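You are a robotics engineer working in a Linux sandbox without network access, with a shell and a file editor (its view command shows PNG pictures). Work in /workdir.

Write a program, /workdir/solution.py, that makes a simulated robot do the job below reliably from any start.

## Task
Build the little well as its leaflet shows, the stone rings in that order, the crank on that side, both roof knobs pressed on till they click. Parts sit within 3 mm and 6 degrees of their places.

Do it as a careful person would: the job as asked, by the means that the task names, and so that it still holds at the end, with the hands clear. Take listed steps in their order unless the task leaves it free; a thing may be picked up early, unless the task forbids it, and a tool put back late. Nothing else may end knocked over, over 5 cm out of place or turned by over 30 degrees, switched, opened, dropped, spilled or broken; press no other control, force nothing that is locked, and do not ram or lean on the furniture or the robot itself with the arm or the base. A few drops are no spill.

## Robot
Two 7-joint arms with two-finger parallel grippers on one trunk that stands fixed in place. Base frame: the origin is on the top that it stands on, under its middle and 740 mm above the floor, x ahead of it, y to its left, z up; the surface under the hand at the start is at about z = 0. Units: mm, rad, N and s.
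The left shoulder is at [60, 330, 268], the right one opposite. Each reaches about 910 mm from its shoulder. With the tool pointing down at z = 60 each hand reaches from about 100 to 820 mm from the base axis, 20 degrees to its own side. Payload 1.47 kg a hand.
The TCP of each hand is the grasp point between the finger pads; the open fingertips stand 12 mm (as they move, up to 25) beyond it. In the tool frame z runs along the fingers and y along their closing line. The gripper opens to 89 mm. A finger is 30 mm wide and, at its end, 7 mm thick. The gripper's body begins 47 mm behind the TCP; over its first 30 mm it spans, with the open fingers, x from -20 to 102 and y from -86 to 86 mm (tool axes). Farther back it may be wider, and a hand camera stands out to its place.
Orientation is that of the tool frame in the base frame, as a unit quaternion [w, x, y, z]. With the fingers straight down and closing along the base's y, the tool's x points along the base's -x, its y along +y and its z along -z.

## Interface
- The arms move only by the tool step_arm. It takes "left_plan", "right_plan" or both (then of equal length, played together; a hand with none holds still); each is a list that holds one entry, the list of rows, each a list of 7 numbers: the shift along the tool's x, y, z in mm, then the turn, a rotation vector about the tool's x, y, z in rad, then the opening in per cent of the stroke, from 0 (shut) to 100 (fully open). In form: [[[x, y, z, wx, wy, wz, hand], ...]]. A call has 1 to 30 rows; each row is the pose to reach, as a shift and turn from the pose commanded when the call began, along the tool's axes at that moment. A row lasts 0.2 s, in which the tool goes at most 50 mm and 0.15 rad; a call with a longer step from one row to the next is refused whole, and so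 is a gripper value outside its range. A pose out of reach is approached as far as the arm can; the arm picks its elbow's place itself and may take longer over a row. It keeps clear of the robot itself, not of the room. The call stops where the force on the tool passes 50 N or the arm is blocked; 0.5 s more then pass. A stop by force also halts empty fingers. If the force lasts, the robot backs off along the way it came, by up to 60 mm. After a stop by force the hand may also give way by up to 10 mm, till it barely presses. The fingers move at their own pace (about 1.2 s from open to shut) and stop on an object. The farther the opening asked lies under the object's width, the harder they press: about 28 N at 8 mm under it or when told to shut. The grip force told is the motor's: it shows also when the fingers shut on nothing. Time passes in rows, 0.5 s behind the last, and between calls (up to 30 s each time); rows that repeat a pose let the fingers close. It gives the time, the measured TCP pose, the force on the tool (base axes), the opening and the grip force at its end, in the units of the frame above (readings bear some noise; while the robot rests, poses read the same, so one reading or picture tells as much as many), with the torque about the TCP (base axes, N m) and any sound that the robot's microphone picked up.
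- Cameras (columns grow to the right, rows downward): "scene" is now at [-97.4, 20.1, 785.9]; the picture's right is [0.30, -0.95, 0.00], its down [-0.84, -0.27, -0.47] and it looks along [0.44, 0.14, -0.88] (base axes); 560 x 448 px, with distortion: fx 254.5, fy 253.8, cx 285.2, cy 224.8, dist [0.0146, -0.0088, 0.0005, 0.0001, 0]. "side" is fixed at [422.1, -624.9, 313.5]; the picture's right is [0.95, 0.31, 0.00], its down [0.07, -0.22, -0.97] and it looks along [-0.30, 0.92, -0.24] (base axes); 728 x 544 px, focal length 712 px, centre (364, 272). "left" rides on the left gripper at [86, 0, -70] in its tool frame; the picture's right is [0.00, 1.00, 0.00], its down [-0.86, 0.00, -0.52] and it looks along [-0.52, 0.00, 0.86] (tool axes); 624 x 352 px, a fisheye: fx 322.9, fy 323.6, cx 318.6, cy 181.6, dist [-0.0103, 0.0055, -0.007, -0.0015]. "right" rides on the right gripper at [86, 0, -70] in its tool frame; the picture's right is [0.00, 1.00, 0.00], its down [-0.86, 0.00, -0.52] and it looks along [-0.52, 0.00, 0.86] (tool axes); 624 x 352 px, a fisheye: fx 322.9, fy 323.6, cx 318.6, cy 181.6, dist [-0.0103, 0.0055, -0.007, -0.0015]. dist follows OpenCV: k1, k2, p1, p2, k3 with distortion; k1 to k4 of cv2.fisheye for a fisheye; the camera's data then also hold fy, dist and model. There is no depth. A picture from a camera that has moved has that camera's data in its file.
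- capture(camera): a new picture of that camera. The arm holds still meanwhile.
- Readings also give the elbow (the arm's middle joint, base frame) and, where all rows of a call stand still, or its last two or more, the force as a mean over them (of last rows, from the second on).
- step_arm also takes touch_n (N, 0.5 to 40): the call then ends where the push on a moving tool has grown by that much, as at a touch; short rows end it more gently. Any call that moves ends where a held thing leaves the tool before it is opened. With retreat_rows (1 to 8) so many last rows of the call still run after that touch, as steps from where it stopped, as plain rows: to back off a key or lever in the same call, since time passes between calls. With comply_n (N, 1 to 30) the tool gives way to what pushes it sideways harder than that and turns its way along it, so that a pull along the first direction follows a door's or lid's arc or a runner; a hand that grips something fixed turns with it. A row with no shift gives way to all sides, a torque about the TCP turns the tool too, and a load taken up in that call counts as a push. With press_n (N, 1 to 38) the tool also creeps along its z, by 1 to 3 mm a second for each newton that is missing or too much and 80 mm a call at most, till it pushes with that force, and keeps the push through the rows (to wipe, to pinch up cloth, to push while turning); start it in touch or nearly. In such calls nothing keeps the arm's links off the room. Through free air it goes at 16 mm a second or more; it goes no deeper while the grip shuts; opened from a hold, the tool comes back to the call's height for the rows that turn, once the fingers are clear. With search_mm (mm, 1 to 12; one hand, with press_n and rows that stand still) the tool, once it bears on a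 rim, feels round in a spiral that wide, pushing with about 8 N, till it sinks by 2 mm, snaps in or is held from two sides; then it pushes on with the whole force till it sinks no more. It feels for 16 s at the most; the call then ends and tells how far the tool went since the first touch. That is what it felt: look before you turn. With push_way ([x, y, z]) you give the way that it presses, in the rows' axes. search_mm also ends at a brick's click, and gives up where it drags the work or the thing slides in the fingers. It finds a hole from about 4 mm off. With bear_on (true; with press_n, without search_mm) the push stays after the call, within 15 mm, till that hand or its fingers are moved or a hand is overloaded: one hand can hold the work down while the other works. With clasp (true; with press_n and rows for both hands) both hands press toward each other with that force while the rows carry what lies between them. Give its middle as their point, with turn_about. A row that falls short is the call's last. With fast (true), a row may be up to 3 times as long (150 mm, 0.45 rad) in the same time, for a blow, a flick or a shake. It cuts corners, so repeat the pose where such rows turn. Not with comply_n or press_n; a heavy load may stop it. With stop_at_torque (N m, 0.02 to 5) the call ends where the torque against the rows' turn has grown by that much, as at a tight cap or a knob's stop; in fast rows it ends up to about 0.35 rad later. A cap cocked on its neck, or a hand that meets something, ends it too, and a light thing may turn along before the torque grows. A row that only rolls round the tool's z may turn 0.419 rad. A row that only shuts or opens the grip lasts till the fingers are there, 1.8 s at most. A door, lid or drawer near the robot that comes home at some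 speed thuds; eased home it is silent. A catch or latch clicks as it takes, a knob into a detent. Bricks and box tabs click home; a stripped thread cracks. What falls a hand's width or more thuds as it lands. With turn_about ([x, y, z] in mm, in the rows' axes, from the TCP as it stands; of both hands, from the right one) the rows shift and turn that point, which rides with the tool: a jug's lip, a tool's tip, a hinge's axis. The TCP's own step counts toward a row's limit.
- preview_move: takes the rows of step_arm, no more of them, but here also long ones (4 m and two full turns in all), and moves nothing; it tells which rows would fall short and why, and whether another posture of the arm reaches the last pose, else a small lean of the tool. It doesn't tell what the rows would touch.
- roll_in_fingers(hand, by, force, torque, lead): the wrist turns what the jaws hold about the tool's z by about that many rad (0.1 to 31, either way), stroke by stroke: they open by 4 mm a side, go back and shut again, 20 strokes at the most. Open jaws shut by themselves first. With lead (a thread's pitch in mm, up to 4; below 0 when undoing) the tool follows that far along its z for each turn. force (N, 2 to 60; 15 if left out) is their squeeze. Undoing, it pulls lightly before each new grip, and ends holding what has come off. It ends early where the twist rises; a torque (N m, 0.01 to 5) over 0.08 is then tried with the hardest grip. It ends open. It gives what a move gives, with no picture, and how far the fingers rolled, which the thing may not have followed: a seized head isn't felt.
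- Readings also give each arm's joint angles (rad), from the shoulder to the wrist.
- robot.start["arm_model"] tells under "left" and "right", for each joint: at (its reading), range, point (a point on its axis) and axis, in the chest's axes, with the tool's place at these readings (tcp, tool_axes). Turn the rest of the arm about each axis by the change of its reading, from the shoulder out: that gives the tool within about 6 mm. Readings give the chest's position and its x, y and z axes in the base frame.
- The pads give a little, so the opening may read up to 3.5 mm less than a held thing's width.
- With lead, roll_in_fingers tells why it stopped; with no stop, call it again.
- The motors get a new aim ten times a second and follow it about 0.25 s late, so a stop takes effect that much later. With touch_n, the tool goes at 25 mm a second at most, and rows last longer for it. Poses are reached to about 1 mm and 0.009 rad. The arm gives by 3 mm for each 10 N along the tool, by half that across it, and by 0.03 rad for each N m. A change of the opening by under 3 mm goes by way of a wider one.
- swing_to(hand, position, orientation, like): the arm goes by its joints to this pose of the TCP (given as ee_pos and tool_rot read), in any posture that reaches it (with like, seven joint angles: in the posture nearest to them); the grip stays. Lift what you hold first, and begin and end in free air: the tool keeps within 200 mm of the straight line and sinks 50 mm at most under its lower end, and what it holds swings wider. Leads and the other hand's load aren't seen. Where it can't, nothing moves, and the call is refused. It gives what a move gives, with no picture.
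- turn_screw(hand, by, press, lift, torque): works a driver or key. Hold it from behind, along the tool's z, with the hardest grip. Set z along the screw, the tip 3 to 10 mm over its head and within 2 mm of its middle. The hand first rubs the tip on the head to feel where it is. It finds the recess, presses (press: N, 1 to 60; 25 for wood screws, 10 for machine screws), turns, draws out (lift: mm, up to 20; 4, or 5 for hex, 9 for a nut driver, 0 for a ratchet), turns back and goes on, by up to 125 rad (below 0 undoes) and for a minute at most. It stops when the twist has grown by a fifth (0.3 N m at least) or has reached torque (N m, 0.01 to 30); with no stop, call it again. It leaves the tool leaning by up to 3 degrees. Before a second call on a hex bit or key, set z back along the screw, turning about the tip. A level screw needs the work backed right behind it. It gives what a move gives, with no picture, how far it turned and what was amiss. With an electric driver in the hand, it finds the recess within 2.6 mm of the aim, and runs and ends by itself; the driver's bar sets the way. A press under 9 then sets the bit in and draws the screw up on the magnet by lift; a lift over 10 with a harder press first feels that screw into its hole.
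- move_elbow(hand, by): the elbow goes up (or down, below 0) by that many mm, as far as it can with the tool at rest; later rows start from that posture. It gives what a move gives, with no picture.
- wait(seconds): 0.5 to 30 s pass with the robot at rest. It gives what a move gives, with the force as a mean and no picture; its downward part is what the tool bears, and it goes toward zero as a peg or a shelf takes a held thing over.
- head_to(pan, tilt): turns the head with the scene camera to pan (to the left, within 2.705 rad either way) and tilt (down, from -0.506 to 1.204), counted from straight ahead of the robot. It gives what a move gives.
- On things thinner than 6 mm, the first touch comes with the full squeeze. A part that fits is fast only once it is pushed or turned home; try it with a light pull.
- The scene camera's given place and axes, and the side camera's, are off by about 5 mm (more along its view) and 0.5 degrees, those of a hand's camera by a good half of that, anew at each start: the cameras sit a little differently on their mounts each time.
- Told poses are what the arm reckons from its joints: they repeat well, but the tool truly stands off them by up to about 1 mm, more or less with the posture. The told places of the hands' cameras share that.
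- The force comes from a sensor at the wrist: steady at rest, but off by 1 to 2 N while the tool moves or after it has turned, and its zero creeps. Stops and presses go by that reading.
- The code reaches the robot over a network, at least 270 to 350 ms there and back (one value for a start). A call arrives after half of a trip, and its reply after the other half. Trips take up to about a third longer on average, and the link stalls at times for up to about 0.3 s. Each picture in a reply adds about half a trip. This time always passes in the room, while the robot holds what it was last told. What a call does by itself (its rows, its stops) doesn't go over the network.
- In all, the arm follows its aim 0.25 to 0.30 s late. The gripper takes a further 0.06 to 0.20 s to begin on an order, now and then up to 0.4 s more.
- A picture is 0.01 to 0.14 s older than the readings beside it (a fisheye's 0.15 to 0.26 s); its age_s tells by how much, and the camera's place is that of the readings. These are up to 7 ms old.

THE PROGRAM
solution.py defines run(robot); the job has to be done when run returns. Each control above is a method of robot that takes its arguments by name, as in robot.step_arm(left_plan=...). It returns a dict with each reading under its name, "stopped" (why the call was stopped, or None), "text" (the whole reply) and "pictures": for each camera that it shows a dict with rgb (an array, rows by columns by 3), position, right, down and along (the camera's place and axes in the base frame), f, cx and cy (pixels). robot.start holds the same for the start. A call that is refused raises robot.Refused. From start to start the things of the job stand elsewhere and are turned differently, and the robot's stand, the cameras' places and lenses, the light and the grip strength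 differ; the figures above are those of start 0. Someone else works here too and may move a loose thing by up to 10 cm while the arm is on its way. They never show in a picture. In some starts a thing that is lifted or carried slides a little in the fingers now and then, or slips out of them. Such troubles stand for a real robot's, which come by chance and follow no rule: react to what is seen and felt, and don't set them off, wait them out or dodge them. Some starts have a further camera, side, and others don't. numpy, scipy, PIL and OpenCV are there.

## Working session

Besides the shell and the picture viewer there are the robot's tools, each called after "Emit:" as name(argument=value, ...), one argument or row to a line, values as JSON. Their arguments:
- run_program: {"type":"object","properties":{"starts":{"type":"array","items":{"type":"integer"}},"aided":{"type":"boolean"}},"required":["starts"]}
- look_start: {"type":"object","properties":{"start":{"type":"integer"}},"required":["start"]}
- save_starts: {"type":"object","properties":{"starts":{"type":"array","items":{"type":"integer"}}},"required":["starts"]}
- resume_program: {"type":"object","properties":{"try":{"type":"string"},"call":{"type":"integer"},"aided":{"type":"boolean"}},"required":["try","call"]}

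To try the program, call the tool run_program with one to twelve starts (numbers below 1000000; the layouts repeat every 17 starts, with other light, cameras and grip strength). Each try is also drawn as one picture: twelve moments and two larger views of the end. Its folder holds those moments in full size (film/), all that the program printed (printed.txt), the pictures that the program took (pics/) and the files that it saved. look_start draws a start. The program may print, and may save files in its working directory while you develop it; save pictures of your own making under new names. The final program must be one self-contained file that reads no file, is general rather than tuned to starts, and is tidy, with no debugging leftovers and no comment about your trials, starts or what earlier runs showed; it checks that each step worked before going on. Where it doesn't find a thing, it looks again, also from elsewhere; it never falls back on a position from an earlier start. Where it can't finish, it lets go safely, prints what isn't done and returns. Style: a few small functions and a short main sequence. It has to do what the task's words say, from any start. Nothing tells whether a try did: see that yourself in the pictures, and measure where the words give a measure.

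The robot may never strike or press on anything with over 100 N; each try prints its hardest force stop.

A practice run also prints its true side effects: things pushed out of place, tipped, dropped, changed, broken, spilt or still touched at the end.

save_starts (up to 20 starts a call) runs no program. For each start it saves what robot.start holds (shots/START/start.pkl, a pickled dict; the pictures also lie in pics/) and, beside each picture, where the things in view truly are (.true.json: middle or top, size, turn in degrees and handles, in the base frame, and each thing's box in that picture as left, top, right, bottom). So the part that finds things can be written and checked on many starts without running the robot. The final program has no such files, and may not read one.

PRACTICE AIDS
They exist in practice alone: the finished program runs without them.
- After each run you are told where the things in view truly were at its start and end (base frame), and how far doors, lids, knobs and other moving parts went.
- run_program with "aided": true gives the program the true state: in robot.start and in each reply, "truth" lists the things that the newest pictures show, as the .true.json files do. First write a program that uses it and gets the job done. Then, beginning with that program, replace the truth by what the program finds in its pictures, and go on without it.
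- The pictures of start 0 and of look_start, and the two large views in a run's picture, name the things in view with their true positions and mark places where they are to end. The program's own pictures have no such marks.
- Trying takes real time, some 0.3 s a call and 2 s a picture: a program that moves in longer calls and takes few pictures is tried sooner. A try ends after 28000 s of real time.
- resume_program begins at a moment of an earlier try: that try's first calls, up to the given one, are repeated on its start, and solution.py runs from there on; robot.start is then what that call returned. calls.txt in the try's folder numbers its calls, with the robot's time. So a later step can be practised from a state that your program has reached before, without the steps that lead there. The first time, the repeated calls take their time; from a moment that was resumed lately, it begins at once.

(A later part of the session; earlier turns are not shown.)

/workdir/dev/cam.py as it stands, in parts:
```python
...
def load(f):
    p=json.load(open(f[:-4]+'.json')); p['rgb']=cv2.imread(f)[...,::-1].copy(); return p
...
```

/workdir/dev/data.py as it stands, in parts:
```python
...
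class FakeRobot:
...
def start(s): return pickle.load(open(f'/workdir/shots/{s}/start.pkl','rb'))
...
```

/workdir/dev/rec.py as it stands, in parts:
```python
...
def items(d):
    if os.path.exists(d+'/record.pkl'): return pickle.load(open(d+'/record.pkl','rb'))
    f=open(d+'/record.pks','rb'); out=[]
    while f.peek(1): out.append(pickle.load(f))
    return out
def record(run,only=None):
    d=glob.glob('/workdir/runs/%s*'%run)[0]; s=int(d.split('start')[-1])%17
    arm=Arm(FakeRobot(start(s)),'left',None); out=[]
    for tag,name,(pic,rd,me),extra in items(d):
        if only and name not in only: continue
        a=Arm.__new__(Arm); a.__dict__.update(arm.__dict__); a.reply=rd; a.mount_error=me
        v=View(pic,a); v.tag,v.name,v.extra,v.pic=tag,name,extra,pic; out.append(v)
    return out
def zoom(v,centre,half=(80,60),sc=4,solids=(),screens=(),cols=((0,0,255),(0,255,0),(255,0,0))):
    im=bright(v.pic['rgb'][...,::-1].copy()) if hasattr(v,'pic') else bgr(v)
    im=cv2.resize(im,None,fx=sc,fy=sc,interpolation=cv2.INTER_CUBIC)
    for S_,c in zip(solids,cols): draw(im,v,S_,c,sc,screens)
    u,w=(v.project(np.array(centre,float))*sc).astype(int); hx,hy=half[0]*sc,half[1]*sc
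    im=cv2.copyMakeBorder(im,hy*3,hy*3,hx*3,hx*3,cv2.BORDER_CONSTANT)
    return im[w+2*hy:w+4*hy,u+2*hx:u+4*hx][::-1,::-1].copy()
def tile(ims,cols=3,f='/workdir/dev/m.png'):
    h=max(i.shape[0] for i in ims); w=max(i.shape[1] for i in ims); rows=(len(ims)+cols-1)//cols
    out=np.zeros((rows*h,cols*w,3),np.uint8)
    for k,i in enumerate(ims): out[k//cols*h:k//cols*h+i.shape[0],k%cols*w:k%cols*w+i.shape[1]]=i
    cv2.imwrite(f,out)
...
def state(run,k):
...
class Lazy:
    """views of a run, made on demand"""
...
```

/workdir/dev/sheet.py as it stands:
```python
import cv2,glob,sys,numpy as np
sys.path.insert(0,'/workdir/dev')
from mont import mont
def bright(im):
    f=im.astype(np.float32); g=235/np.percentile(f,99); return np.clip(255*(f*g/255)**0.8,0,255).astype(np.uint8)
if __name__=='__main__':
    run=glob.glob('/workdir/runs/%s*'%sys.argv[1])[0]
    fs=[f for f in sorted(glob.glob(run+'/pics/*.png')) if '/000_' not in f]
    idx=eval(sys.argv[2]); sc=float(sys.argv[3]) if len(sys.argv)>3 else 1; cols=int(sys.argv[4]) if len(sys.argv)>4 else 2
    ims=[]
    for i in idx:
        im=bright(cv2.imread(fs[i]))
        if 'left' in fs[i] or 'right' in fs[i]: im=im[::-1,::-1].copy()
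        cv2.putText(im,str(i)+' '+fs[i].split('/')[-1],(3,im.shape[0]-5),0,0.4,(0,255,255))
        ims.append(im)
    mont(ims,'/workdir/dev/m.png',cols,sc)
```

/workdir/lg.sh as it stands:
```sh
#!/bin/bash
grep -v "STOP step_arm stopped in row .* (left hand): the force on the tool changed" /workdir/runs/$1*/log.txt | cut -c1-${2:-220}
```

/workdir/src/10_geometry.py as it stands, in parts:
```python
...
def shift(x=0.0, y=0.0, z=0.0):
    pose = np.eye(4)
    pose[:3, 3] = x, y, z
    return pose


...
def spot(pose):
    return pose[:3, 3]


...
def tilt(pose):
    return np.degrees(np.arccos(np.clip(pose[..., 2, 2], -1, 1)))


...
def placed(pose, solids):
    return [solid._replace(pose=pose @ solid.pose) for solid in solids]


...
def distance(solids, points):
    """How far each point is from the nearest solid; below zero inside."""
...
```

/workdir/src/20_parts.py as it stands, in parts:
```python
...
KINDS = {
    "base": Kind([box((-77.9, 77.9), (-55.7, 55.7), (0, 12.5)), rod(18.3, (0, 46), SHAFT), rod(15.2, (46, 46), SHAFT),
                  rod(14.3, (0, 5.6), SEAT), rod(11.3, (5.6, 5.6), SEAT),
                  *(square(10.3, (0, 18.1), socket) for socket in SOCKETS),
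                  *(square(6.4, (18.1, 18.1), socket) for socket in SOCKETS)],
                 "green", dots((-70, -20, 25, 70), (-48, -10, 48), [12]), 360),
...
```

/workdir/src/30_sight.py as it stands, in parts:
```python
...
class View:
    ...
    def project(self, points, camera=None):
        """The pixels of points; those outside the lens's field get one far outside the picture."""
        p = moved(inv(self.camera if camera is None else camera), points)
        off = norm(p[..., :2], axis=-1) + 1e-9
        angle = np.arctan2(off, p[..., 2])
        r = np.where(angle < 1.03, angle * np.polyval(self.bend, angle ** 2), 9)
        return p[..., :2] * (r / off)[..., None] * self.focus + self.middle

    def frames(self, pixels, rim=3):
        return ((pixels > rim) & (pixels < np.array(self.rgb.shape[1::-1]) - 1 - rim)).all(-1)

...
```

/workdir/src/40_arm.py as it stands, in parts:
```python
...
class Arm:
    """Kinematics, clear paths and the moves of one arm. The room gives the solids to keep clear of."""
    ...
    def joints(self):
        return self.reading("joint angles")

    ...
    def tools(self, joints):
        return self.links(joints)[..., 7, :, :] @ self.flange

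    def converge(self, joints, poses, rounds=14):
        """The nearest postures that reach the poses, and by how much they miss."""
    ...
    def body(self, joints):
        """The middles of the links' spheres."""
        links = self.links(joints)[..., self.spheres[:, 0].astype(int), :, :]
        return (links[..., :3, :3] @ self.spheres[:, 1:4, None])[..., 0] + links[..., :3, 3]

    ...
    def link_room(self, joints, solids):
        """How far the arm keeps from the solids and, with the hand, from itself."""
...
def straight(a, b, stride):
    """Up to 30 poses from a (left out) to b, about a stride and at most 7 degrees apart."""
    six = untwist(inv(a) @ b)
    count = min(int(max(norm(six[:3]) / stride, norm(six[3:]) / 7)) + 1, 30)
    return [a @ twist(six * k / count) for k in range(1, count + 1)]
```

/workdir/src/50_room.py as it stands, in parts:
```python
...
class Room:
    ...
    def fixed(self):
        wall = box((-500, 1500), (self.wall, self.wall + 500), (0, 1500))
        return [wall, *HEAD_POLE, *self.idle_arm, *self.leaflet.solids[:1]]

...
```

View /workdir/runs/026_start97/film.png

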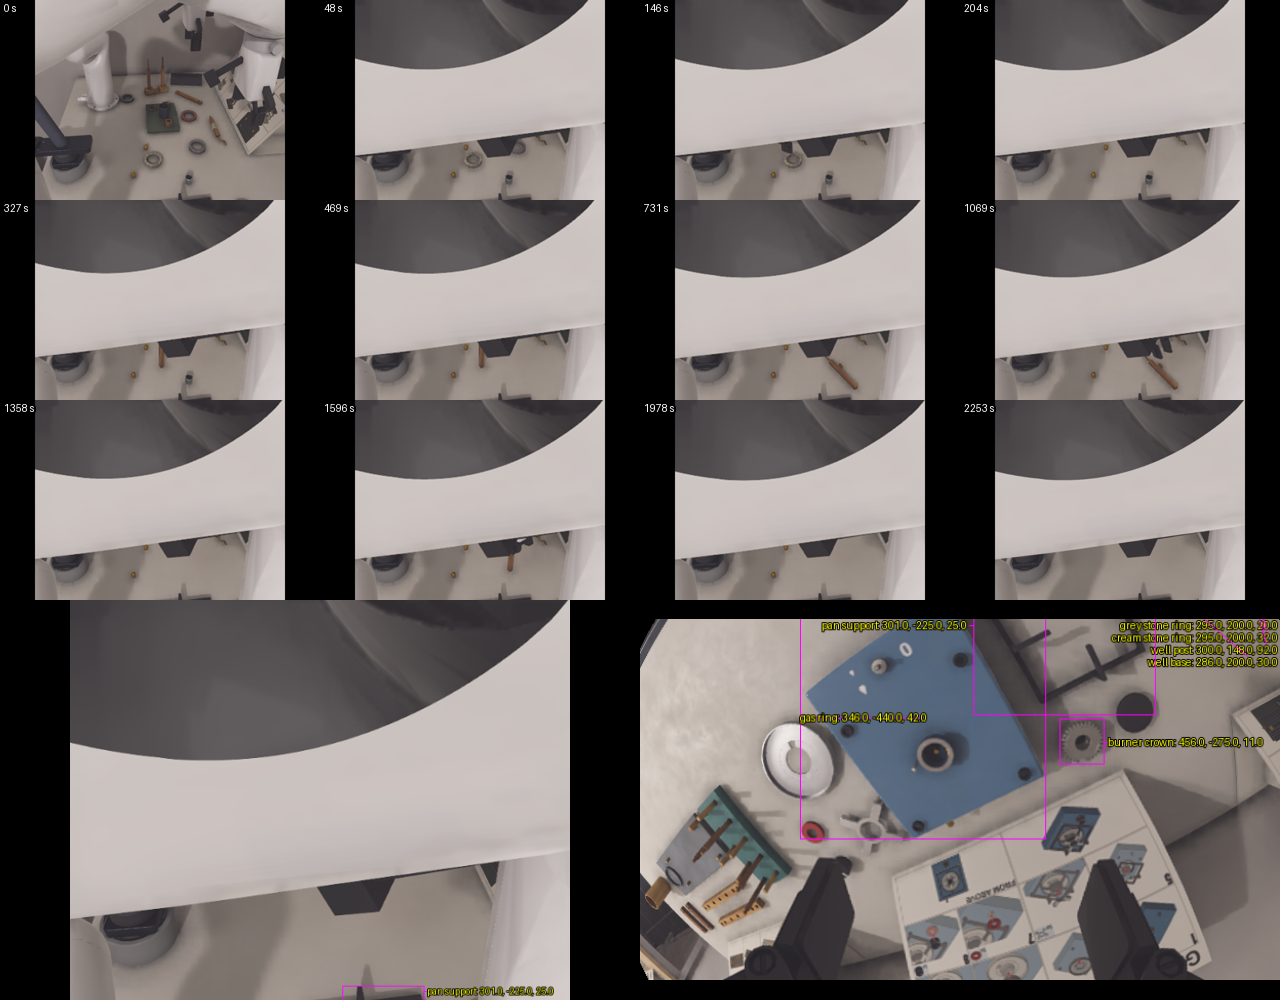

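```bash
cd /workdir; grep -n "" runs/026_start97/calls.txt | sed -n '270,285p' | cut -c1-260; ./lg.sh 026_start99 170 | grep -v "^offer\|^base\|^  roof\|^  post" | sed -n '/STEP 1/,$p' | head -30; cat dev/data.py | head -40
```

```text
270:270 612.7 s step_arm
271:271 614.6 s step_arm
272:272 614.9 s capture
273:273 616.5 s step_arm
274:274 616.9 s capture
275:275 619.2 s step_arm
276:276 621.0 s step_arm
277:277 621.4 s capture
278:278 623.0 s step_arm
279:279 623.3 s capture
280:280 625.0 s capture
281:281 629.6 s swing_to
282:282 631.9 s swing_to
283:283 632.9 s step_arm
284:284 635.3 s step_arm
285:285 636.8 s step_arm
== STEP 1 cream ring clock 151.60 cpu 59.08 call 50
hold cream ring cost 59.56 ready True lean 32.00 [ 1.78 -1.78 28.64]
look cream ring 0.39 [ 1.14 -1.1   0.  ] other 0.39 [136.64 254.41   0.     0.     0.     0.  ]
between 0.09 of 0.48 1.00 [-1.85 -0.74  0.08] hold [ -37.47  -15.52 -130.68]
TROUBLE the cream ring isn't between the fingers 167.10 [138.3 252.5  28.6]
hunch cream ring 0 0.39 [136.65 254.4    0.     0.     0.     0.  ]
above 0.07 [171.34 362.36   2.81   4.32  -5.7    0.05]
find cream ring [True, False] 0 0.07 [171.34 362.36   2.81   4.32  -5.7    0.05]
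hunch cream ring 1 0.15 [136.29 313.62   0.     0.     0.    41.77]
above 0.16 [153.47 346.91   0.     0.     0.    94.84]
find cream ring [False, True] 1 0.16 [153.47 346.91   0.     0.     0.    94.84]
find cream ring [True, False] 2 0.09 [256.9  547.38   0.     0.     0.     0.  ]
find cream ring [False, True] 3 0.12 [265.75 477.35   0.     0.     0.    65.06]
find cream ring [True, False] 4 0.08 [500.76 132.22   0.     0.     0.     0.  ]
hunch cream ring 5 0.14 [153.25 358.52   0.     0.     0.    96.06]
above 0.23 [258.99 342.02   0.     0.     0.   179.2 ]
examined 4 views [(np.float64(0.05), 0), (np.float64(0.05), 0), (np.float64(0.04), 0), (np.float64(0.03), 11), (np.float64(0.03), 10), (np.float64(0.02), 0)]
find cream ring [False, True] 5 0.05 [255.39 342.01   0.     0.     0.   179.26]
find cream ring [False, True] 6 0.08 [522.09 219.46   0.     0.     0.    88.39]
hunch cream ring 7 0.12 [467.54 249.46  13.69   8.68 -30.3   93.32]
above 0.13 [533.38 355.03   0.01  -0.92   0.89  92.16]
find cream ring [False, True] 7 0.13 [533.38 355.03   0.01  -0.92   0.89  92.16]
hunch cream ring 0 0.13 [552.13 437.19  19.66 -67.41  -1.73 166.44]
above 0.07 [564.28 403.18  32.71 -39.86 -29.42  88.92]
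find cream ring [False, True] 0 0.07 [564.28 403.18  32.71 -39.86 -29.42  88.92]
find cream ring [True, False] 1 0.09 [485.59 233.54   7.74  10.69  12.4   -0.22]
find cream ring [False, True] 2 0.09 [161.24 338.06   0.     0.     0.   107.29]
find cream ring [True, False] 3 0.08 [484.41 233.92   8.28   9.79  13.74  -0.35]
find cream ring [False, True] 4 0.08 [159.72 339.63   0.     0.     0.    94.5 ]
hunch cream ring 5 0.14 [153.98 355.41   0.     0.     0.    99.56]
import sys,glob,pickle,numpy as np,cv2
sys.path.insert(0,'/workdir'); sys.path.insert(0,'/workdir/dev')
import solution as S
from solution import *
from plan import truth,BASE
from ortho import stack
from sheet import bright
np.set_printoptions(precision=2,suppress=True,linewidth=200)
class FakeRobot:
    class Refused(Exception): pass
    def __init__(s,start): s.start=start
def start(s): return pickle.load(open(f'/workdir/shots/{s}/start.pkl','rb'))
def raw(s): return pickle.load(open(sorted(glob.glob(f'/workdir/runs/00[789]_start{s}/data.pkl'))[-1],'rb'))
def views(s,room=None):
    arm=Arm(FakeRobot(start(s)),'left',room); out=[]
    for tag,pic,rd in raw(s):
        arm.reply=rd; v=View(pic,arm); v.tag=tag; out.append(v)
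    return arm,out
def bgr(v): return bright(np.clip(v.rgb,0,255).astype(np.uint8)[...,::-1].copy())
def draw(im,v,solids,col=(0,0,255),sc=1,screens=()):
    eye=spot(v.camera); p,_=outline(solids,eye,1.0); ok=~hidden(solids,p,eye)&v.sees(p,screens)
    for x,y in (v.project(p[ok])+0.5)*sc-0.5:
        im[int(round(y)),int(round(x))]=col
    return im
import re,os
def runtruth(s):
    T={}
    for t in truth(s):
        c=np.array(t['centre'],float); P=shift(c[0],c[1])@turn(z=t['yaw']); n=t['name']
        k={'grey stone ring':'grey ring','cream stone ring':'cream ring','red stone ring':'red ring','toy pail':'pail','well post':'post','windlass':'windlass','tie beam':'beam','well roof':'roof','roof knob':'knob','well leaflet':'leaflet'}.get(n)
        if k=='post': P=P@shift(0,6,5)
        if k=='windlass': P=P@shift(-11.7,-6,0)
        if k: T.setdefault(k,[]).append(P)
    a,b=T['post']; T['block']=[shift(*((spot(a)+spot(b))/2)[:2])@turn(z=heading(a))]
    T['base']=[shift(*BASE[s])@turn(z=-90)]
    if 'leaflet' not in T: T['leaflet']=[{1:shift(633,605)@turn(z=-90),11:shift(638,188)@turn(z=-89)}[s]]
    T['leaflet']=[T['leaflet'][0]@shift(0,-98,0)]
    return T
def calviews(s,room=None):
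    arm,V=views(s,room); f=f'/workdir/dev/cache_cal{s}.pkl'
```

```bash
cd /workdir; ./lg.sh 026_start134 200 | grep -v "^offer\|^base\|^  roof\|^  post" | sed -n '/STEP 9/,$p' | head -20; ./lg.sh 026_start134 | grep wall; python3 - <<'P'
import json,glob
for s in (100,110,116):
    for f in sorted(glob.glob('shots/%d/pics/*.true.json'%s)):
        d=json.load(open(f)); d=d['things'] if isinstance(d,dict) else d
        for t in d:
            if not any(w in t['name'] for w in ('stone','well post','roof','tie','pail','windlass','block')): print(s,f[-22:-10],t['name'],t['centre'],t['size'],t['yaw'])
P
```

```text
== STEP 9 roof clock 642.80 cpu 184.52 call 294
hold roof cost 13.85 ready True lean 16.00 [ 0.33 -0.   56.63]
look roof 0.33 [-0.75 -0.34 -0.04] other 0.09 [498.7  509.02   0.     0.     0.    20.13]
between 0.48 of 0.53 0.66 [-0.22 -0.23  0.08] hold [-22.29   3.93 158.61]
shut 14.00 spin 0.00
INDUCED DROP roof lifted [511.  468.2 129.2]
TROUBLE the roof slipped out of the fingers 664.60 [511.2 468.2 128.9]
find roof [False, False] 0 0.00 None
hunch roof 1 0.46 [509.66 469.48   0.     0.     0.    18.54]
above 0.48 [510.37 469.08   0.     0.     0.    18.57]
examined 3 views [(np.float64(0.44), 0), (np.float64(0.44), 0), (np.float64(0.44), 0), (np.float64(0.2), 0), (np.float64(0.19), 0), (np.float64(0.09), 0)]
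find roof [True, False] 1 0.44 [510.27 468.97   0.     0.     0.    18.55]
    truth well roof [510. 468.  18.] 19.00 0
hold roof cost 22.14 ready True lean 32.00 [-3.76  0.   57.62]
look roof 0.32 [-0.91 -0.63 -0.03] other 0.32 [509.6  468.09   0.     0.     0.    18.53]
between 0.42 of 0.57 0.95 [ 0.9   0.03 -0.02] hold [ -5.17 -31.72 -18.04]
shut 14.00 spin 0.00
  TEXT the left forearm leant on something, up to 43 N
  STOP step_arm stopped in row 1 (left hand): the arm was blocked (forearm on something outside); the commanded pose is now the measured one opening 14.00
TROUBLE a move was stopped: stopped in row 1 (left hand): the arm was blocked (forearm on something outside); the commanded pose is now the measured one 735.40 [506.6 464.6  58.9]
wall 538 base [285.94 201.67  -0.01   0.18   0.37 -90.19] 6
100 ics/000_left well base [286.0, 200.0, 30.0] [156.0, 112.0, 60.0] -90.0
100 ics/000_left well leaflet [622.0, 172.0, 133.0] [420.0, 193.0, 265.0] -91.0
100 ics/000_left burner cap [456.0, -185.0, 7.0] [58.0, 58.0, 14.0] 90.0
100 cs/000_right well base [286.0, 200.0, 30.0] [156.0, 112.0, 60.0] -90.0
100 cs/000_right well leaflet [622.0, 172.0, 133.0] [420.0, 193.0, 265.0] -91.0
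100 cs/000_right burner cap [456.0, -185.0, 7.0] [58.0, 58.0, 14.0] 90.0
100 cs/000_scene well base [286.0, 200.0, 30.0] [156.0, 112.0, 60.0] -90.0
100 cs/000_scene well leaflet [622.0, 172.0, 133.0] [420.0, 193.0, 265.0] -91.0
100 cs/000_scene burner cap [456.0, -185.0, 7.0] [58.0, 58.0, 14.0] 90.0
100 ics/000_side well base [286.0, 200.0, 30.0] [156.0, 112.0, 60.0] -90.0
100 ics/000_side well leaflet [622.0, 172.0, 133.0] [420.0, 193.0, 265.0] -91.0
100 ics/000_side burner cap [456.0, -185.0, 7.0] [58.0, 58.0, 14.0] 90.0
110 ics/000_left well base [286.0, 200.0, 30.0] [156.0, 112.0, 60.0] -90.0
110 ics/000_left burner cap [456.0, -185.0, 7.0] [58.0, 58.0, 14.0] 90.0
110 ics/000_left pan support [301.0, -225.0, 25.0] [163.0, 163.0, 50.0] 92.0
110 cs/000_right well base [286.0, 200.0, 30.0] [156.0, 112.0, 60.0] -90.0
110 cs/000_right burner cap [456.0, -185.0, 7.0] [58.0, 58.0, 14.0] 90.0
110 cs/000_right pan support [301.0, -225.0, 25.0] [163.0, 163.0, 50.0] 92.0
110 cs/000_scene well base [286.0, 200.0, 30.0] [156.0, 112.0, 60.0] -90.0
110 cs/000_scene burner cap [456.0, -185.0, 7.0] [58.0, 58.0, 14.0] 90.0
110 cs/000_scene pan support [301.0, -225.0, 25.0] [163.0, 163.0, 50.0] 92.0
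110 ics/000_side well base [286.0, 200.0, 30.0] [156.0, 112.0, 60.0] -90.0
110 ics/000_side burner cap [456.0, -185.0, 7.0] [58.0, 58.0, 14.0] 90.0
110 ics/000_side pan support [301.0, -225.0, 25.0] [163.0, 163.0, 50.0] 92.0
116 ics/000_left well leaflet [631.0, 231.0, 133.0] [420.0, 193.0, 265.0] -91.0
116 ics/000_left burner cap [456.0, -135.0, 7.0] [58.0, 58.0, 14.0] 90.0
116 ics/000_left pan support [301.0, -175.0, 25.0] [163.0, 163.0, 50.0] 92.0
116 cs/000_right well leaflet [631.0, 231.0, 133.0] [420.0, 193.0, 265.0] -91.0
116 cs/000_right burner cap [456.0, -135.0, 7.0] [58.0, 58.0, 14.0] 90.0
116 cs/000_right pan support [301.0, -175.0, 25.0] [163.0, 163.0, 50.0] 92.0
116 cs/000_scene well leaflet [631.0, 231.0, 133.0] [420.0, 193.0, 265.0] -91.0
116 cs/000_scene burner cap [456.0, -135.0, 7.0] [58.0, 58.0, 14.0] 90.0
116 cs/000_scene pan support [301.0, -175.0, 25.0] [163.0, 163.0, 50.0] 92.0
116 ics/000_side well leaflet [631.0, 231.0, 133.0] [420.0, 193.0, 265.0] -91.0
116 ics/000_side burner cap [456.0, -135.0, 7.0] [58.0, 58.0, 14.0] 90.0
116 ics/000_side pan support [301.0, -175.0, 25.0] [163.0, 163.0, 50.0] 92.0
```

```bash
cd /workdir; export OMP_NUM_THREADS=1 OPENBLAS_NUM_THREADS=1; cat > dev/y1.py <<'P'
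from rec import *
L=Lazy('026_start99'); print(len(L))
ims=[]
for k in range(len(L)):
    t=[x for x in (L.rd[k].get('truth') or []) if 'cream' in x['name']]
    if t and t[0]['centre'][1]>300:
        v=L[k]; c=np.array(t[0]['centre'],float); print(k,t[0]['centre'],t[0]['tilt'],spot(v.camera),v.project(c))
        if len(ims)<6 and v.frames(v.project(c),30): ims.append(zoom(v,c,(70,50),3,[placed(shift(c[0],c[1],0),KINDS['cream ring'].shape),v.arm.column]))
tile(ims,3)
P
cd dev; python3 y1.py | head -30
```

```text
99
19 [128.0, 346.0, 6.0] 0 [218.37 175.24  46.21] [223.24 262.82]
20 [128.0, 346.0, 6.0] 0 [107.42 199.2  236.56] [407.02 116.8 ]
21 [128.0, 346.0, 6.0] 0 [150.15 241.48 313.01] [423.12 160.95]
22 [128.0, 346.0, 6.0] 0 [175.25 247.84 316.48] [342.65 177.13]
23 [128.0, 346.0, 6.0] 0 [ 91.88 141.87 247.38] [421.58 157.68]
24 [128.0, 346.0, 6.0] 0 [122.66 187.89 263.25] [424.65 148.97]
25 [128.0, 346.0, 6.0] 0 [197.71  -5.93 303.14] [337.72 385.57]
26 [128.0, 346.0, 6.0] 0 [157.13 438.79 272.92] [211.22 148.56]
27 [128.0, 346.0, 6.0] 0 [227.94 354.44 316.83] [303.35 174.83]
28 [128.0, 346.0, 6.0] 0 [344.91 390.3  209.92] [214.14 156.31]
29 [128.0, 346.0, 6.0] 0 [219.79 409.71 175.49] [224.16 -36.25]
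30 [128.0, 346.0, 6.0] 0 [262.66 262.73 174.37] [477.91  58.88]
31 [128.0, 346.0, 6.0] 0 [416.92 254.23 273.12] [578.46 264.36]
32 [128.0, 346.0, 6.0] 0 [416.94  59.28 272.91] [540.26 -41.63]
33 [128.0, 346.0, 6.0] 0 [457.5  228.34 335.51] [150.13 -16.13]
34 [128.0, 346.0, 6.0] 0 [412.28 437.46 312.91] [ 82.12 258.87]
35 [128.0, 346.0, 6.0] 0 [519.39 432.62 284.1 ] [25.   90.67]
36 [128.0, 346.0, 6.0] 0 [144.39 241.25 312.82] [302.88  77.71]
37 [128.0, 346.0, 6.0] 0 [258.23 242.84 249.34] [246.56  91.98]
38 [128.0, 346.0, 6.0] 0 [152.4  248.27 312.83] [294.96  83.25]
39 [128.0, 346.0, 6.0] 0 [232.69  63.79 303.56] [ 85.71 202.28]
40 [128.0, 346.0, 6.0] 0 [157.55 439.29 273.51] [211.22 149.9 ]
41 [128.0, 346.0, 6.0] 0 [215.75 352.15 268.24] [303.6  170.91]
42 [128.0, 346.0, 6.0] 0 [492.46 254.29 303.65] [251.38 381.75]
43 [128.0, 346.0, 6.0] 0 [456.85 314.04 344.43] [422.76 409.6 ]
44 [128.0, 346.0, 6.0] 0 [416.9   65.73 312.43] [530.11 387.31]
45 [128.0, 346.0, 6.0] 0 [492.39 443.91 302.85] [388.81 380.99]
46 [128.0, 346.0, 6.0] 0 [453.55 323.14 343.32] [425.46 405.4 ]
47 [128.0, 346.0, 6.0] 0 [426.85 443.8  313.32] [398.99 427.25]
```

View /workdir/dev/m.png

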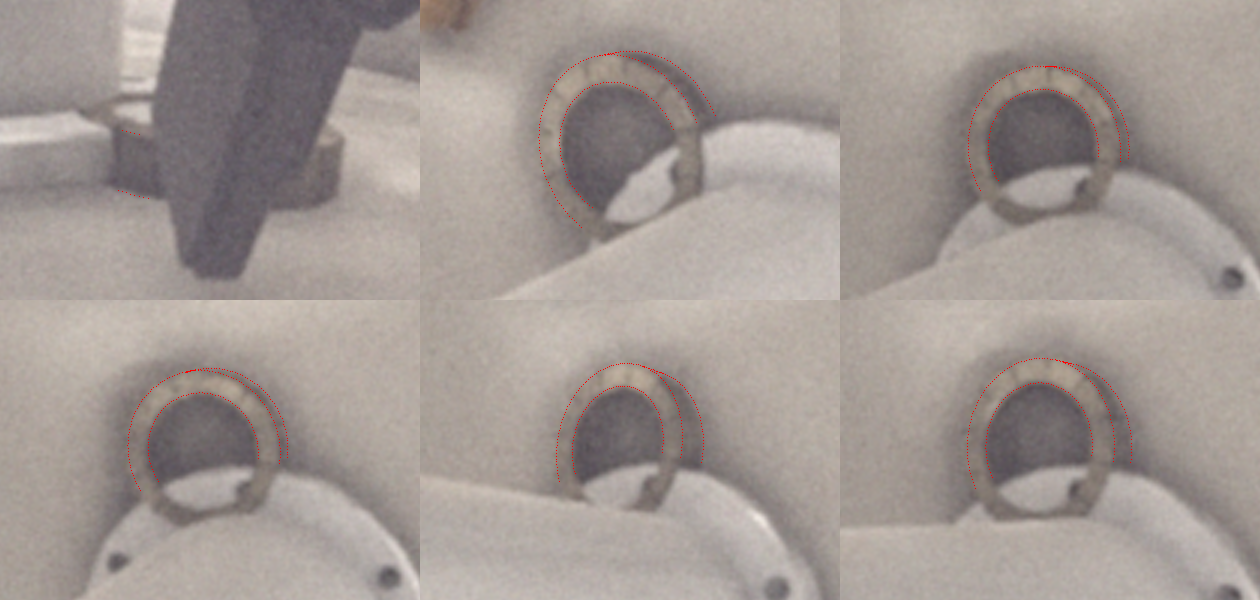

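```bash
cd /workdir/dev; export OMP_NUM_THREADS=1 OPENBLAS_NUM_THREADS=1; cat > y2.py <<'P'
from rec import *
R=record('026_start97',['post'])
stops=iter([(364.7,-39.2,49.2),(364.7,-34.2,46.7),(367,-37.4,46.8),(377.7,-53.2,41.8)])
H=[v for v in R if v.tag=='hover']
for v in H: print(spot(v.tool), 180-tilt(v.tool))
for v in H:
    if 180-tilt(v.tool)>50:
        try: s=next(stops)
        except StopIteration: break
        P=v.tool.copy(); P[:3,3]=s; a=v.arm; q=a.joints[None]
        for p in straight(v.tool,P,10): q,_=a.converge(q,p[None],4)
        print('q',q[0],'zaxis',P[:3,2],'xaxis',P[:3,0]); b=a.body(q[0])
        for m,sp in zip(b,a.spheres):
            if sp[0]>4: print('   ',int(sp[0]),m,'low',round(m[2]-sp[4]))
R=record('026_start134',['roof'])
for v in R:
    a=v.arm; b=a.body(a.joints); k=(b[:,1]+a.spheres[:,4]).argmax()
    print(v.tag,spot(v.tool),'q',a.joints,'left',(b[:,1]+a.spheres[:,4]).max().round(),a.spheres[k,0],b[k],'low',(b[:,2]-a.spheres[:,4]).min().round())
print(a.limits)
v=[v for v in R if v.tag=='gripped'][-1]; a=v.arm
print(a.body(a.joints)[9:])
_,room,_=state('026_start134',9); print(room.leaflet.pose, a.link_room(a.joints[None],room.fixed()), [ (distance([s],a.body(a.joints))-a.spheres[:,4]).min().round() for s in (room.fixed()[0],room.fixed()[-1])])
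P
python3 y2.py
```

```text
[249.  374.4 199.8] 0.11460653525870157
[265.4 -19.  194.7] 0.16199560618184705
[264.8 -18.8 194.5] 0.16199560618184705
[264.9 -18.2 194.5] 0.11452414322954496
[308.4 388.2 200.4] 0.25629752985202003
[365.6 -39.1 194.9] 0.3621958511411094
[364.5 -33.8  94.1] 57.92993032848206
[362.9 -33.6  99.7] 58.07831400955635
[365.2 -36.7  93.9] 57.907568571288294
[369.1 -45.6 102.6] 34.16087546238995
[347.9  -7.8  99.2] 58.24069269075437
[346.4 -39.6 195. ] 0.11463778647805611
q [ 0.89  0.68 -0.2   2.65 -0.38 -1.22  0.06] zaxis [ 0.4  -0.75 -0.53] xaxis [ 0.25 -0.47  0.85]
    5 [255.16 161.27 217.13] low 177
    5 [228.18 159.58 165.38] low 125
    5 [201.2  157.9  113.63] low 74
    6 [259.07 187.33 116.77] low 73
    6 [262.16 166.29 148.66] low 105
    6 [265.24 145.26 180.55] low 137
    6 [280.11 117.66 160.91] low 118
    6 [294.18  91.55 142.33] low 99
    6 [308.25  65.43 123.75] low 81
q [ 0.85  0.68 -0.13  2.66 -0.31 -1.23 -0.04] zaxis [ 0.43 -0.73 -0.53] xaxis [ 0.21 -0.49  0.85]
    5 [249.01 161.61 213.76] low 174
    5 [220.47 158.04 162.95] low 123
    5 [191.93 154.48 112.14] low 72
    6 [248.09 187.2  113.2 ] low 69
    6 [253.2  166.98 145.35] low 101
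    6 [258.32 146.76 177.51] low 134
    6 [274.23 119.68 157.95] low 115
    6 [289.27  94.06 139.44] low 96
    6 [304.32  68.44 120.94] low 78
q [ 0.79  0.68 -0.08  2.65 -0.32 -1.2  -0.06] zaxis [ 0.42 -0.73 -0.53] xaxis [ 0.22 -0.48  0.85]
    5 [252.47 161.65 215.1 ] low 175
    5 [223.29 155.99 164.86] low 125
    5 [194.11 150.34 114.61] low 75
    6 [249.93 183.63 113.74] low 70
    6 [256.13 163.86 145.99] low 102
    6 [262.32 144.09 178.23] low 134
    6 [277.97 116.93 158.58] low 116
    6 [292.78  91.24 139.99] low 97
    6 [307.58  65.55 121.39] low 78
q [ 1.13  0.76 -0.4   2.58 -0.32 -1.24  0.18] zaxis [ 0.44 -0.73 -0.53] xaxis [ 0.22 -0.48  0.85]
    5 [255.51 139.05 207.55] low 168
    5 [235.63 143.33 152.82] low 113
    5 [215.75 147.62  98.1 ] low 58
    6 [273.86 173.53 111.41] low 67
    6 [271.46 150.19 141.71] low 98
    6 [269.07 126.84 172.02] low 128
    6 [285.31  99.9  152.54] low 110
    6 [300.68  74.41 134.12] low 91
    6 [316.04  48.92 115.7 ] low 73
hover [512.  468.1  99.3] q [ 0.18  0.09 -0.46  2.47  0.07  0.31  0.  ] left 499.0 6.0 [475.37 455.77 234.26] low 120.0
between [511.  468.4  56.8] q [ 0.11  0.21 -0.36  2.48  0.26  0.19 -0.14] left 499.0 6.0 [474.59 455.74 192.  ] low 120.0
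gripped [510.9 468.3  56.9] q [ 0.11  0.21 -0.36  2.48  0.26  0.19 -0.14] left 499.0 6.0 [474.24 455.67 191.68] low 120.0
hover [507.1 468.  100. ] q [-0.36  0.09  0.24  2.62  0.81 -0.17  2.5 ] left 487.0 6.0 [436.41 444.36 219.11] low 120.0
between [505.8 467.   58. ] q [-0.67  0.26  0.52  2.65  0.59 -0.35  2.65] left 511.0 4.0 [249.35 462.85 452.6 ] low 120.0
gripped [506.1 466.9  58.3] q [-0.67  0.26  0.52  2.65  0.59 -0.35  2.65] left 511.0 4.0 [249.35 462.85 452.6 ] low 120.0
measure [506.4 465.1 131.1] q [-1.16  0.2   1.11  2.3   2.11 -0.35  1.13] left 509.0 4.0 [248.87 461.28 511.4 ] low 120.0
measure [506.4 465.1 131.1] q [-1.16  0.2   1.11  2.3   2.11 -0.35  1.13] left 509.0 4.0 [248.87 461.28 511.4 ] low 120.0
measure [506.4 465.1 131.1] q [-1.16  0.2   1.11  2.3   2.11 -0.35  1.13] left 509.0 4.0 [248.87 461.28 511.4 ] low 120.0
measure [506.4 465.1 131.1] q [-1.16  0.2   1.11  2.3   2.11 -0.35  1.13] left 509.0 4.0 [248.87 461.28 511.4 ] low 120.0
measure [506.4 465.1 131.1] q [-1.16  0.2   1.11  2.3   2.11 -0.35  1.13] left 509.0 4.0 [248.87 461.28 511.4 ] low 120.0
measure [506.4 465.1 131.1] q [-1.16  0.2   1.11  2.3   2.11 -0.35  1.13] left 509.0 4.0 [248.87 461.28 511.4 ] low 120.0
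measure [506.4 465.1 131.1] q [-1.16  0.2   1.11  2.3   2.11 -0.35  1.13] left 509.0 4.0 [248.87 461.28 511.4 ] low 120.0
measure [506.4 465.1 131.1] q [-1.16  0.2   1.11  2.3   2.11 -0.35  1.13] left 509.0 4.0 [248.87 461.28 511.4 ] low 120.0
measure [506.4 465.1 131.1] q [-1.16  0.2   1.11  2.3   2.11 -0.35  1.13] left 509.0 4.0 [248.87 461.28 511.4 ] low 120.0
[[-2.92  2.92]
 [-2.02  2.06]
 [-2.92  2.92]
 [-0.05  3.16]
 [-2.92  2.92]
 [-1.66  3.11]
 [-2.92  2.92]]
[[ 94.85 357.6  434.14]
 [127.18 365.01 488.22]
 [159.51 372.43 542.3 ]
 [157.99 457.59 530.79]
 [203.67 460.22 491.69]
 [249.35 462.85 452.6 ]
 [271.22 391.45 464.78]
 [282.42 388.35 426.51]
 [293.63 385.25 388.23]
 [310.4  380.68 330.81]
 [343.   357.24 288.42]
 [375.6  333.79 246.04]
 [332.48 379.62 229.72]
 [356.97 402.16 248.72]
 [381.46 424.71 267.72]
 [400.05 430.96 236.35]
 [417.64 436.86 206.67]
 [435.22 442.77 176.99]]
[[ -0.02   1.     0.   525.96]
 [ -1.    -0.02   0.   175.15]
 [  0.     0.     1.     0.  ]
 [  0.     0.     0.     1.  ]] [27.15] [np.float64(27.0), np.float64(135.0)]
```

```bash
cd /workdir/dev; export OMP_NUM_THREADS=1 OPENBLAS_NUM_THREADS=1; cat > y3.py <<'P'
from rec import *
out=[]
for d in sorted(glob.glob('/workdir/runs/02[2-6]_start*')):
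    if not os.path.exists(d+'/record.pks'): continue
    s=int(d.split('start')[-1])%17; arm=Arm(FakeRobot(start(s)),'left',None); prev=None
    try: I=[(tag,name,rd) for tag,name,(pic,rd,me),extra in items(d)]
    except Exception as e: print(d,e); continue
    for tag,name,rd in I:
        arm.reply=rd; cur=(tag,name,arm.pose,arm.joints)
        if prev and (prev[0],tag) in (('hover','between'),('measure','check'),('measure','measure'),('check','check')) and norm(spot(prev[2])-spot(cur[2]))<200:
            q=prev[3][None]; off=inv(arm.tools(prev[3]))@prev[2]
            for p in straight(prev[2],cur[2],10): q,_=arm.converge(q,(p@inv(off))[None],4)
            out.append((np.abs(q[0]-cur[3]).max(),d[-12:],prev[0],tag,name,prev[3],cur[3],q[0]))
        prev=cur
out.sort(key=lambda o:-o[0]); print(len(out),np.percentile([o[0] for o in out],[50,90,95,99]))
for o in out[:28]: print('%.2f'%o[0],*o[1:5],o[5],o[6],'pred',o[7][[0,2,4,6]])
pickle.dump(out,open('y3.pkl','wb'))
P
python3 y3.py
```

```text
1681 [0.01 0.02 0.03 0.09]
6.01 /026_start85 check check pail [ 0.19 -0.57  0.37  2.93  0.46  1.02  2.21] [ 0.2  -0.51  0.42  2.88  0.33  1.04 -1.68] pred [-0.26  0.91  0.64  4.33]
5.94 /026_start89 check check pail [-0.18 -0.58  0.37  2.79  0.33  1.18  1.96] [-0.05 -0.43  0.41  2.8   0.2   1.03 -1.84] pred [-0.64  1.02  0.6   4.09]
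5.73 /026_start96 check check knob [ 0.13 -0.79  0.15  2.67  0.13  1.26  1.77] [ 0.13 -0.78  0.12  2.67  0.08  1.26 -1.37] pred [-0.69  0.71  0.6   4.36]
0.44 /026_start96 check check knob [ 0.1  -0.96 -0.07  2.8   0.22  1.23  0.06] [ 0.13 -0.79  0.15  2.67  0.13  1.26  1.77] pred [-0.31  0.49  0.4   1.49]
0.35 /026_start89 check check pail [ 0.13 -0.43  0.02  2.85 -0.09  0.82 -0.66] [-0.19 -0.5   0.79  2.41  0.05  1.56  2.54] pred [-0.54  1.04  0.25  2.28]
0.30 /026_start89 check check pail [-0.19 -0.5   0.79  2.41  0.05  1.56  2.54] [-0.16 -0.56  0.74  2.82  0.32  1.05  1.22] pred [0.12 0.44 0.14 1.37]
0.26 /026_start89 check check pail [-0.16 -0.56  0.74  2.82  0.32  1.05  1.22] [-0.18 -0.58  0.37  2.79  0.33  1.18  1.96] pred [-0.44  0.62  0.48  1.82]
0.26 /026_start96 check check knob [ 0.05 -0.89 -0.2   2.83  0.12  1.07 -1.19] [ 0.1  -0.96 -0.07  2.8   0.22  1.23  0.06] pred [-0.16  0.14  0.4  -0.12]
0.18 /022_start37 measure check pail [ 0.13 -0.93  0.73  2.96  0.56  1.19 -0.57] [ 0.41 -0.84  0.65  3.01  0.55  1.06 -0.34] pred [ 0.25  0.82  0.7  -0.47]
0.15 /022_start34 measure check pail [ 0.12 -0.92  0.73  2.96  0.57  1.18 -0.58] [ 0.45 -0.87  0.71  2.98  0.6   1.11 -0.29] pred [ 0.31  0.86  0.73 -0.4 ]
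0.10 /025_start70 hover between grey ring [ 0.32  0.04  0.33  2.37 -0.04  1.02 -0.11] [ 0.45  0.26  0.21  2.33 -0.12  0.91 -0.04] pred [ 0.34  0.31 -0.15 -0.01]
0.10 /025_start76 hover between knob [0.6  0.04 0.12 2.39 0.03 0.85 0.17] [0.7  0.2  0.01 2.42 0.04 0.65 0.16] pred [0.6  0.11 0.   0.19]
0.10 /026_start89 hover between windlass [ 0.22  0.07  0.29  2.39 -0.03  0.68  1.87] [ 0.34  0.24  0.17  2.42 -0.08  0.49  1.91] pred [ 0.24  0.26 -0.13  1.95]
0.10 /022_start40 hover between grey ring [ 0.65  0.11  0.3   2.35 -0.05  0.68 -0.84] [ 0.78  0.28  0.17  2.38 -0.1   0.49 -0.81] pred [ 0.68  0.27 -0.15 -0.77]
0.09 /026_start85 hover between post [ 1.25  0.09  0.19  2.4  -0.96  0.76 -1.16] [ 1.17  0.3   0.24  2.37 -1.21  0.7  -0.92] pred [ 1.26  0.15 -1.18 -0.93]
0.09 /022_start42 hover between knob [0.42 0.04 0.3  2.39 0.01 0.85 0.18] [ 0.52  0.21  0.2   2.42 -0.03  0.65  0.21] pred [ 0.43  0.28 -0.06  0.24]
0.09 /025_start70 hover between grey ring [ 0.41  0.04  0.3   2.42 -0.02  0.69 -1.9 ] [ 0.52  0.23  0.18  2.45 -0.09  0.47 -1.84] pred [ 0.43  0.27 -0.13 -1.81]
0.09 /026_start98 hover between cream ring [ 0.64 -0.8   0.77  2.92  0.52  1.22 -0.41] [ 0.61 -0.44  0.91  2.99  0.53  0.8  -0.33] pred [ 0.54  0.99  0.6  -0.38]
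0.08 /023_start57 hover between beam [ 0.09  0.09  0.3   2.38  0.18  0.63 -1.31] [ 0.19  0.25  0.21  2.42  0.19  0.43 -1.34] pred [ 0.1   0.29  0.14 -1.3 ]
0.08 /022_start35 hover between windlass [-0.51  0.12 -0.11  2.33  0.02  0.7  -1.73] [-0.6   0.28 -0.02  2.35  0.01  0.51 -1.72] pred [-0.52 -0.1   0.05 -1.74]
0.08 /026_start97 hover between post [ 0.12  0.04  0.8   2.1  -0.04  1.01 -1.66] [ 0.08  0.22  0.85  2.2  -0.23  0.81 -1.54] pred [ 0.16  0.77 -0.19 -1.56]
0.08 /023_start62 hover between grey ring [ 0.5  -0.04  0.29  2.51  0.01  0.67 -0.79] [ 0.59  0.17  0.19  2.54 -0.08  0.43 -0.72] pred [ 0.51  0.27 -0.11 -0.7 ]
0.07 /025_start72 hover between knob [ 0.71 -0.14  0.38  2.98  0.36 -0.31 -0.09] [ 0.76  0.25  0.26  2.94  0.23 -0.64 -0.09] pred [ 0.7   0.33  0.26 -0.13]
0.07 /022_start49 hover between post [-0.29 -0.67  0.15  2.71  0.11  1.1  -0.08] [-0.9  -1.15  0.85  2.96  0.8   1.27  2.51] pred [-0.83  0.79  0.73  2.57]
0.07 /022_start44 hover between pail [ 0.51  0.05  0.12  2.4  -0.22  0.73 -1.26] [ 0.6   0.22  0.01  2.39 -0.23  0.61 -0.94] pred [ 0.53  0.08 -0.26 -0.92]
0.07 /022_start37 hover between cream ring [ 0.47  0.04  0.58  2.44 -0.04  0.67 -1.54] [ 0.59  0.23  0.44  2.47 -0.22  0.47 -1.4 ] pred [ 0.52  0.51 -0.26 -1.37]
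0.07 /026_start98 hover between pail [-0.21 -0.04  0.8   2.47 -0.13  0.78 -0.89] [-0.25  0.21  0.81  2.48 -0.45  0.64 -0.63] pred [-0.18  0.75 -0.42 -0.65]
0.07 /023_start67 hover between knob [0.31 0.07 0.57 2.41 0.16 0.63 1.8 ] [0.42 0.26 0.45 2.44 0.06 0.42 1.85] pred [0.35 0.51 0.01 1.89]
```

```bash
cd /workdir/dev; export OMP_NUM_THREADS=1 OPENBLAS_NUM_THREADS=1; cat > y4.py <<'P'
from rec import *
out=pickle.load(open('y3.pkl','rb')); arm=Arm(FakeRobot(start(15)),'left',None)
def sig(q):
    links=arm.links(q); tools=links[:,7]@arm.flange
    axes=(links[:,:7,:3,:3]@arm.axes[...,None])[...,0]; piv=(links[:,:7,:3,:3]@arm.pivots[...,None])[...,0]+links[:,:7,:3,3]
    rates=np.concatenate([np.cross(axes,tools[:,None,:3,3]-piv)/300,axes],-1)
    return np.linalg.svd(rates,compute_uv=False)[:,-1]
Q=np.array([o[5] for o in out]+[o[6] for o in out]); s=sig(Q)
print(np.percentile(s,[0,0.5,1,2,5,10,25,50,75]))
for k in np.argsort(s)[:22]: o=out[k%len(out)]; print('%.3f'%s[k],'%.2f'%o[0],*o[1:5],Q[k])
q=np.array([[-0.67,0.26,0.52,2.65,0.59,-0.35,2.65]]); P=arm.tools(q[0])
for z in range(0,80,8):
    q,m=arm.converge(q,(shift(z=z)@P)[None],4); b=arm.body(q[0]); print(z,q[0],m,sig(q),(b[:,1]+arm.spheres[:,4]).max().round())
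print(sig(np.array([[-1.16,0.2,1.11,2.3,2.11,-0.35,1.13]])))
P
python3 y4.py
```

```text
[0.02 0.1  0.16 0.21 0.26 0.3  0.35 0.41 0.46]
0.024 0.03 026_start134 hover between roof [-0.36  0.09  0.24  2.62  0.81 -0.17  2.5 ]
0.078 0.01 /026_start96 hover between pail [ 0.81  0.08  0.58  2.68  1.8   0.05 -2.04]
0.089 0.07 /025_start72 hover between knob [ 0.71 -0.14  0.38  2.98  0.36 -0.31 -0.09]
0.092 0.01 /026_start87 hover between roof [-1.14 -0.06  0.89  2.79  0.39  0.12  2.75]
0.095 0.00 /025_start72 measure measure knob [ 0.76 -0.18  0.25  2.99  0.17 -0.26 -0.02]
0.095 0.00 /025_start72 measure measure knob [ 0.76 -0.18  0.25  2.99  0.17 -0.26 -0.02]
0.095 0.00 /025_start72 measure measure knob [ 0.76 -0.18  0.25  2.99  0.17 -0.26 -0.02]
0.095 0.00 /025_start72 measure measure knob [ 0.76 -0.18  0.25  2.99  0.17 -0.26 -0.02]
0.095 0.00 /025_start72 measure measure knob [ 0.76 -0.18  0.25  2.99  0.17 -0.26 -0.02]
0.095 0.00 /025_start72 measure measure knob [ 0.76 -0.18  0.25  2.99  0.17 -0.26 -0.02]
0.095 0.00 /025_start72 measure measure knob [ 0.76 -0.18  0.25  2.99  0.17 -0.26 -0.02]
0.095 0.00 /025_start72 measure measure knob [ 0.76 -0.18  0.25  2.99  0.17 -0.26 -0.02]
0.095 0.00 /025_start72 measure measure knob [ 0.76 -0.18  0.25  2.99  0.17 -0.26 -0.02]
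0.095 0.00 /025_start72 measure measure knob [ 0.76 -0.18  0.25  2.99  0.17 -0.26 -0.02]
0.104 0.00 026_start134 measure measure roof [-1.16  0.2   1.11  2.3   2.11 -0.35  1.13]
0.104 0.00 026_start134 measure measure roof [-1.16  0.2   1.11  2.3   2.11 -0.35  1.13]
0.104 0.00 026_start134 measure measure roof [-1.16  0.2   1.11  2.3   2.11 -0.35  1.13]
0.104 0.00 026_start134 measure measure roof [-1.16  0.2   1.11  2.3   2.11 -0.35  1.13]
0.104 0.00 026_start134 measure measure roof [-1.16  0.2   1.11  2.3   2.11 -0.35  1.13]
0.104 0.00 026_start134 measure measure roof [-1.16  0.2   1.11  2.3   2.11 -0.35  1.13]
0.104 0.00 026_start134 measure measure roof [-1.16  0.2   1.11  2.3   2.11 -0.35  1.13]
0.104 0.00 026_start134 measure measure roof [-1.16  0.2   1.11  2.3   2.11 -0.35  1.13]
0 [-0.67  0.26  0.52  2.65  0.59 -0.35  2.65] [0.] [0.12] 510.0
8 [-0.66  0.22  0.51  2.65  0.61 -0.32  2.64] [0.] [0.1] 505.0
16 [-0.64  0.19  0.5   2.65  0.63 -0.29  2.63] [0.] [0.09] 500.0
24 [-0.61  0.15  0.47  2.65  0.66 -0.25  2.61] [0.01] [0.07] 494.0
32 [-0.56  0.12  0.43  2.65  0.71 -0.22  2.58] [0.05] [0.05] 488.0
40 [-0.44  0.09  0.32  2.64  0.78 -0.18  2.53] [0.31] [0.03] 485.0
48 [-0.2   0.06  0.08  2.64  0.81 -0.15  2.51] [1.3] [0.02] 485.0
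56 [ 0.11  0.03 -0.26  2.66  0.68 -0.13  2.62] [3.17] [0.01] 486.0
64 [ 0.34  0.01 -0.52  2.67  0.51 -0.12  2.75] [6.48] [0.] 488.0
72 [-0.12 -0.03 -0.16  2.7   0.07 -0.08  3.1 ] [9.43] [0.02] 493.0
[0.1]
```

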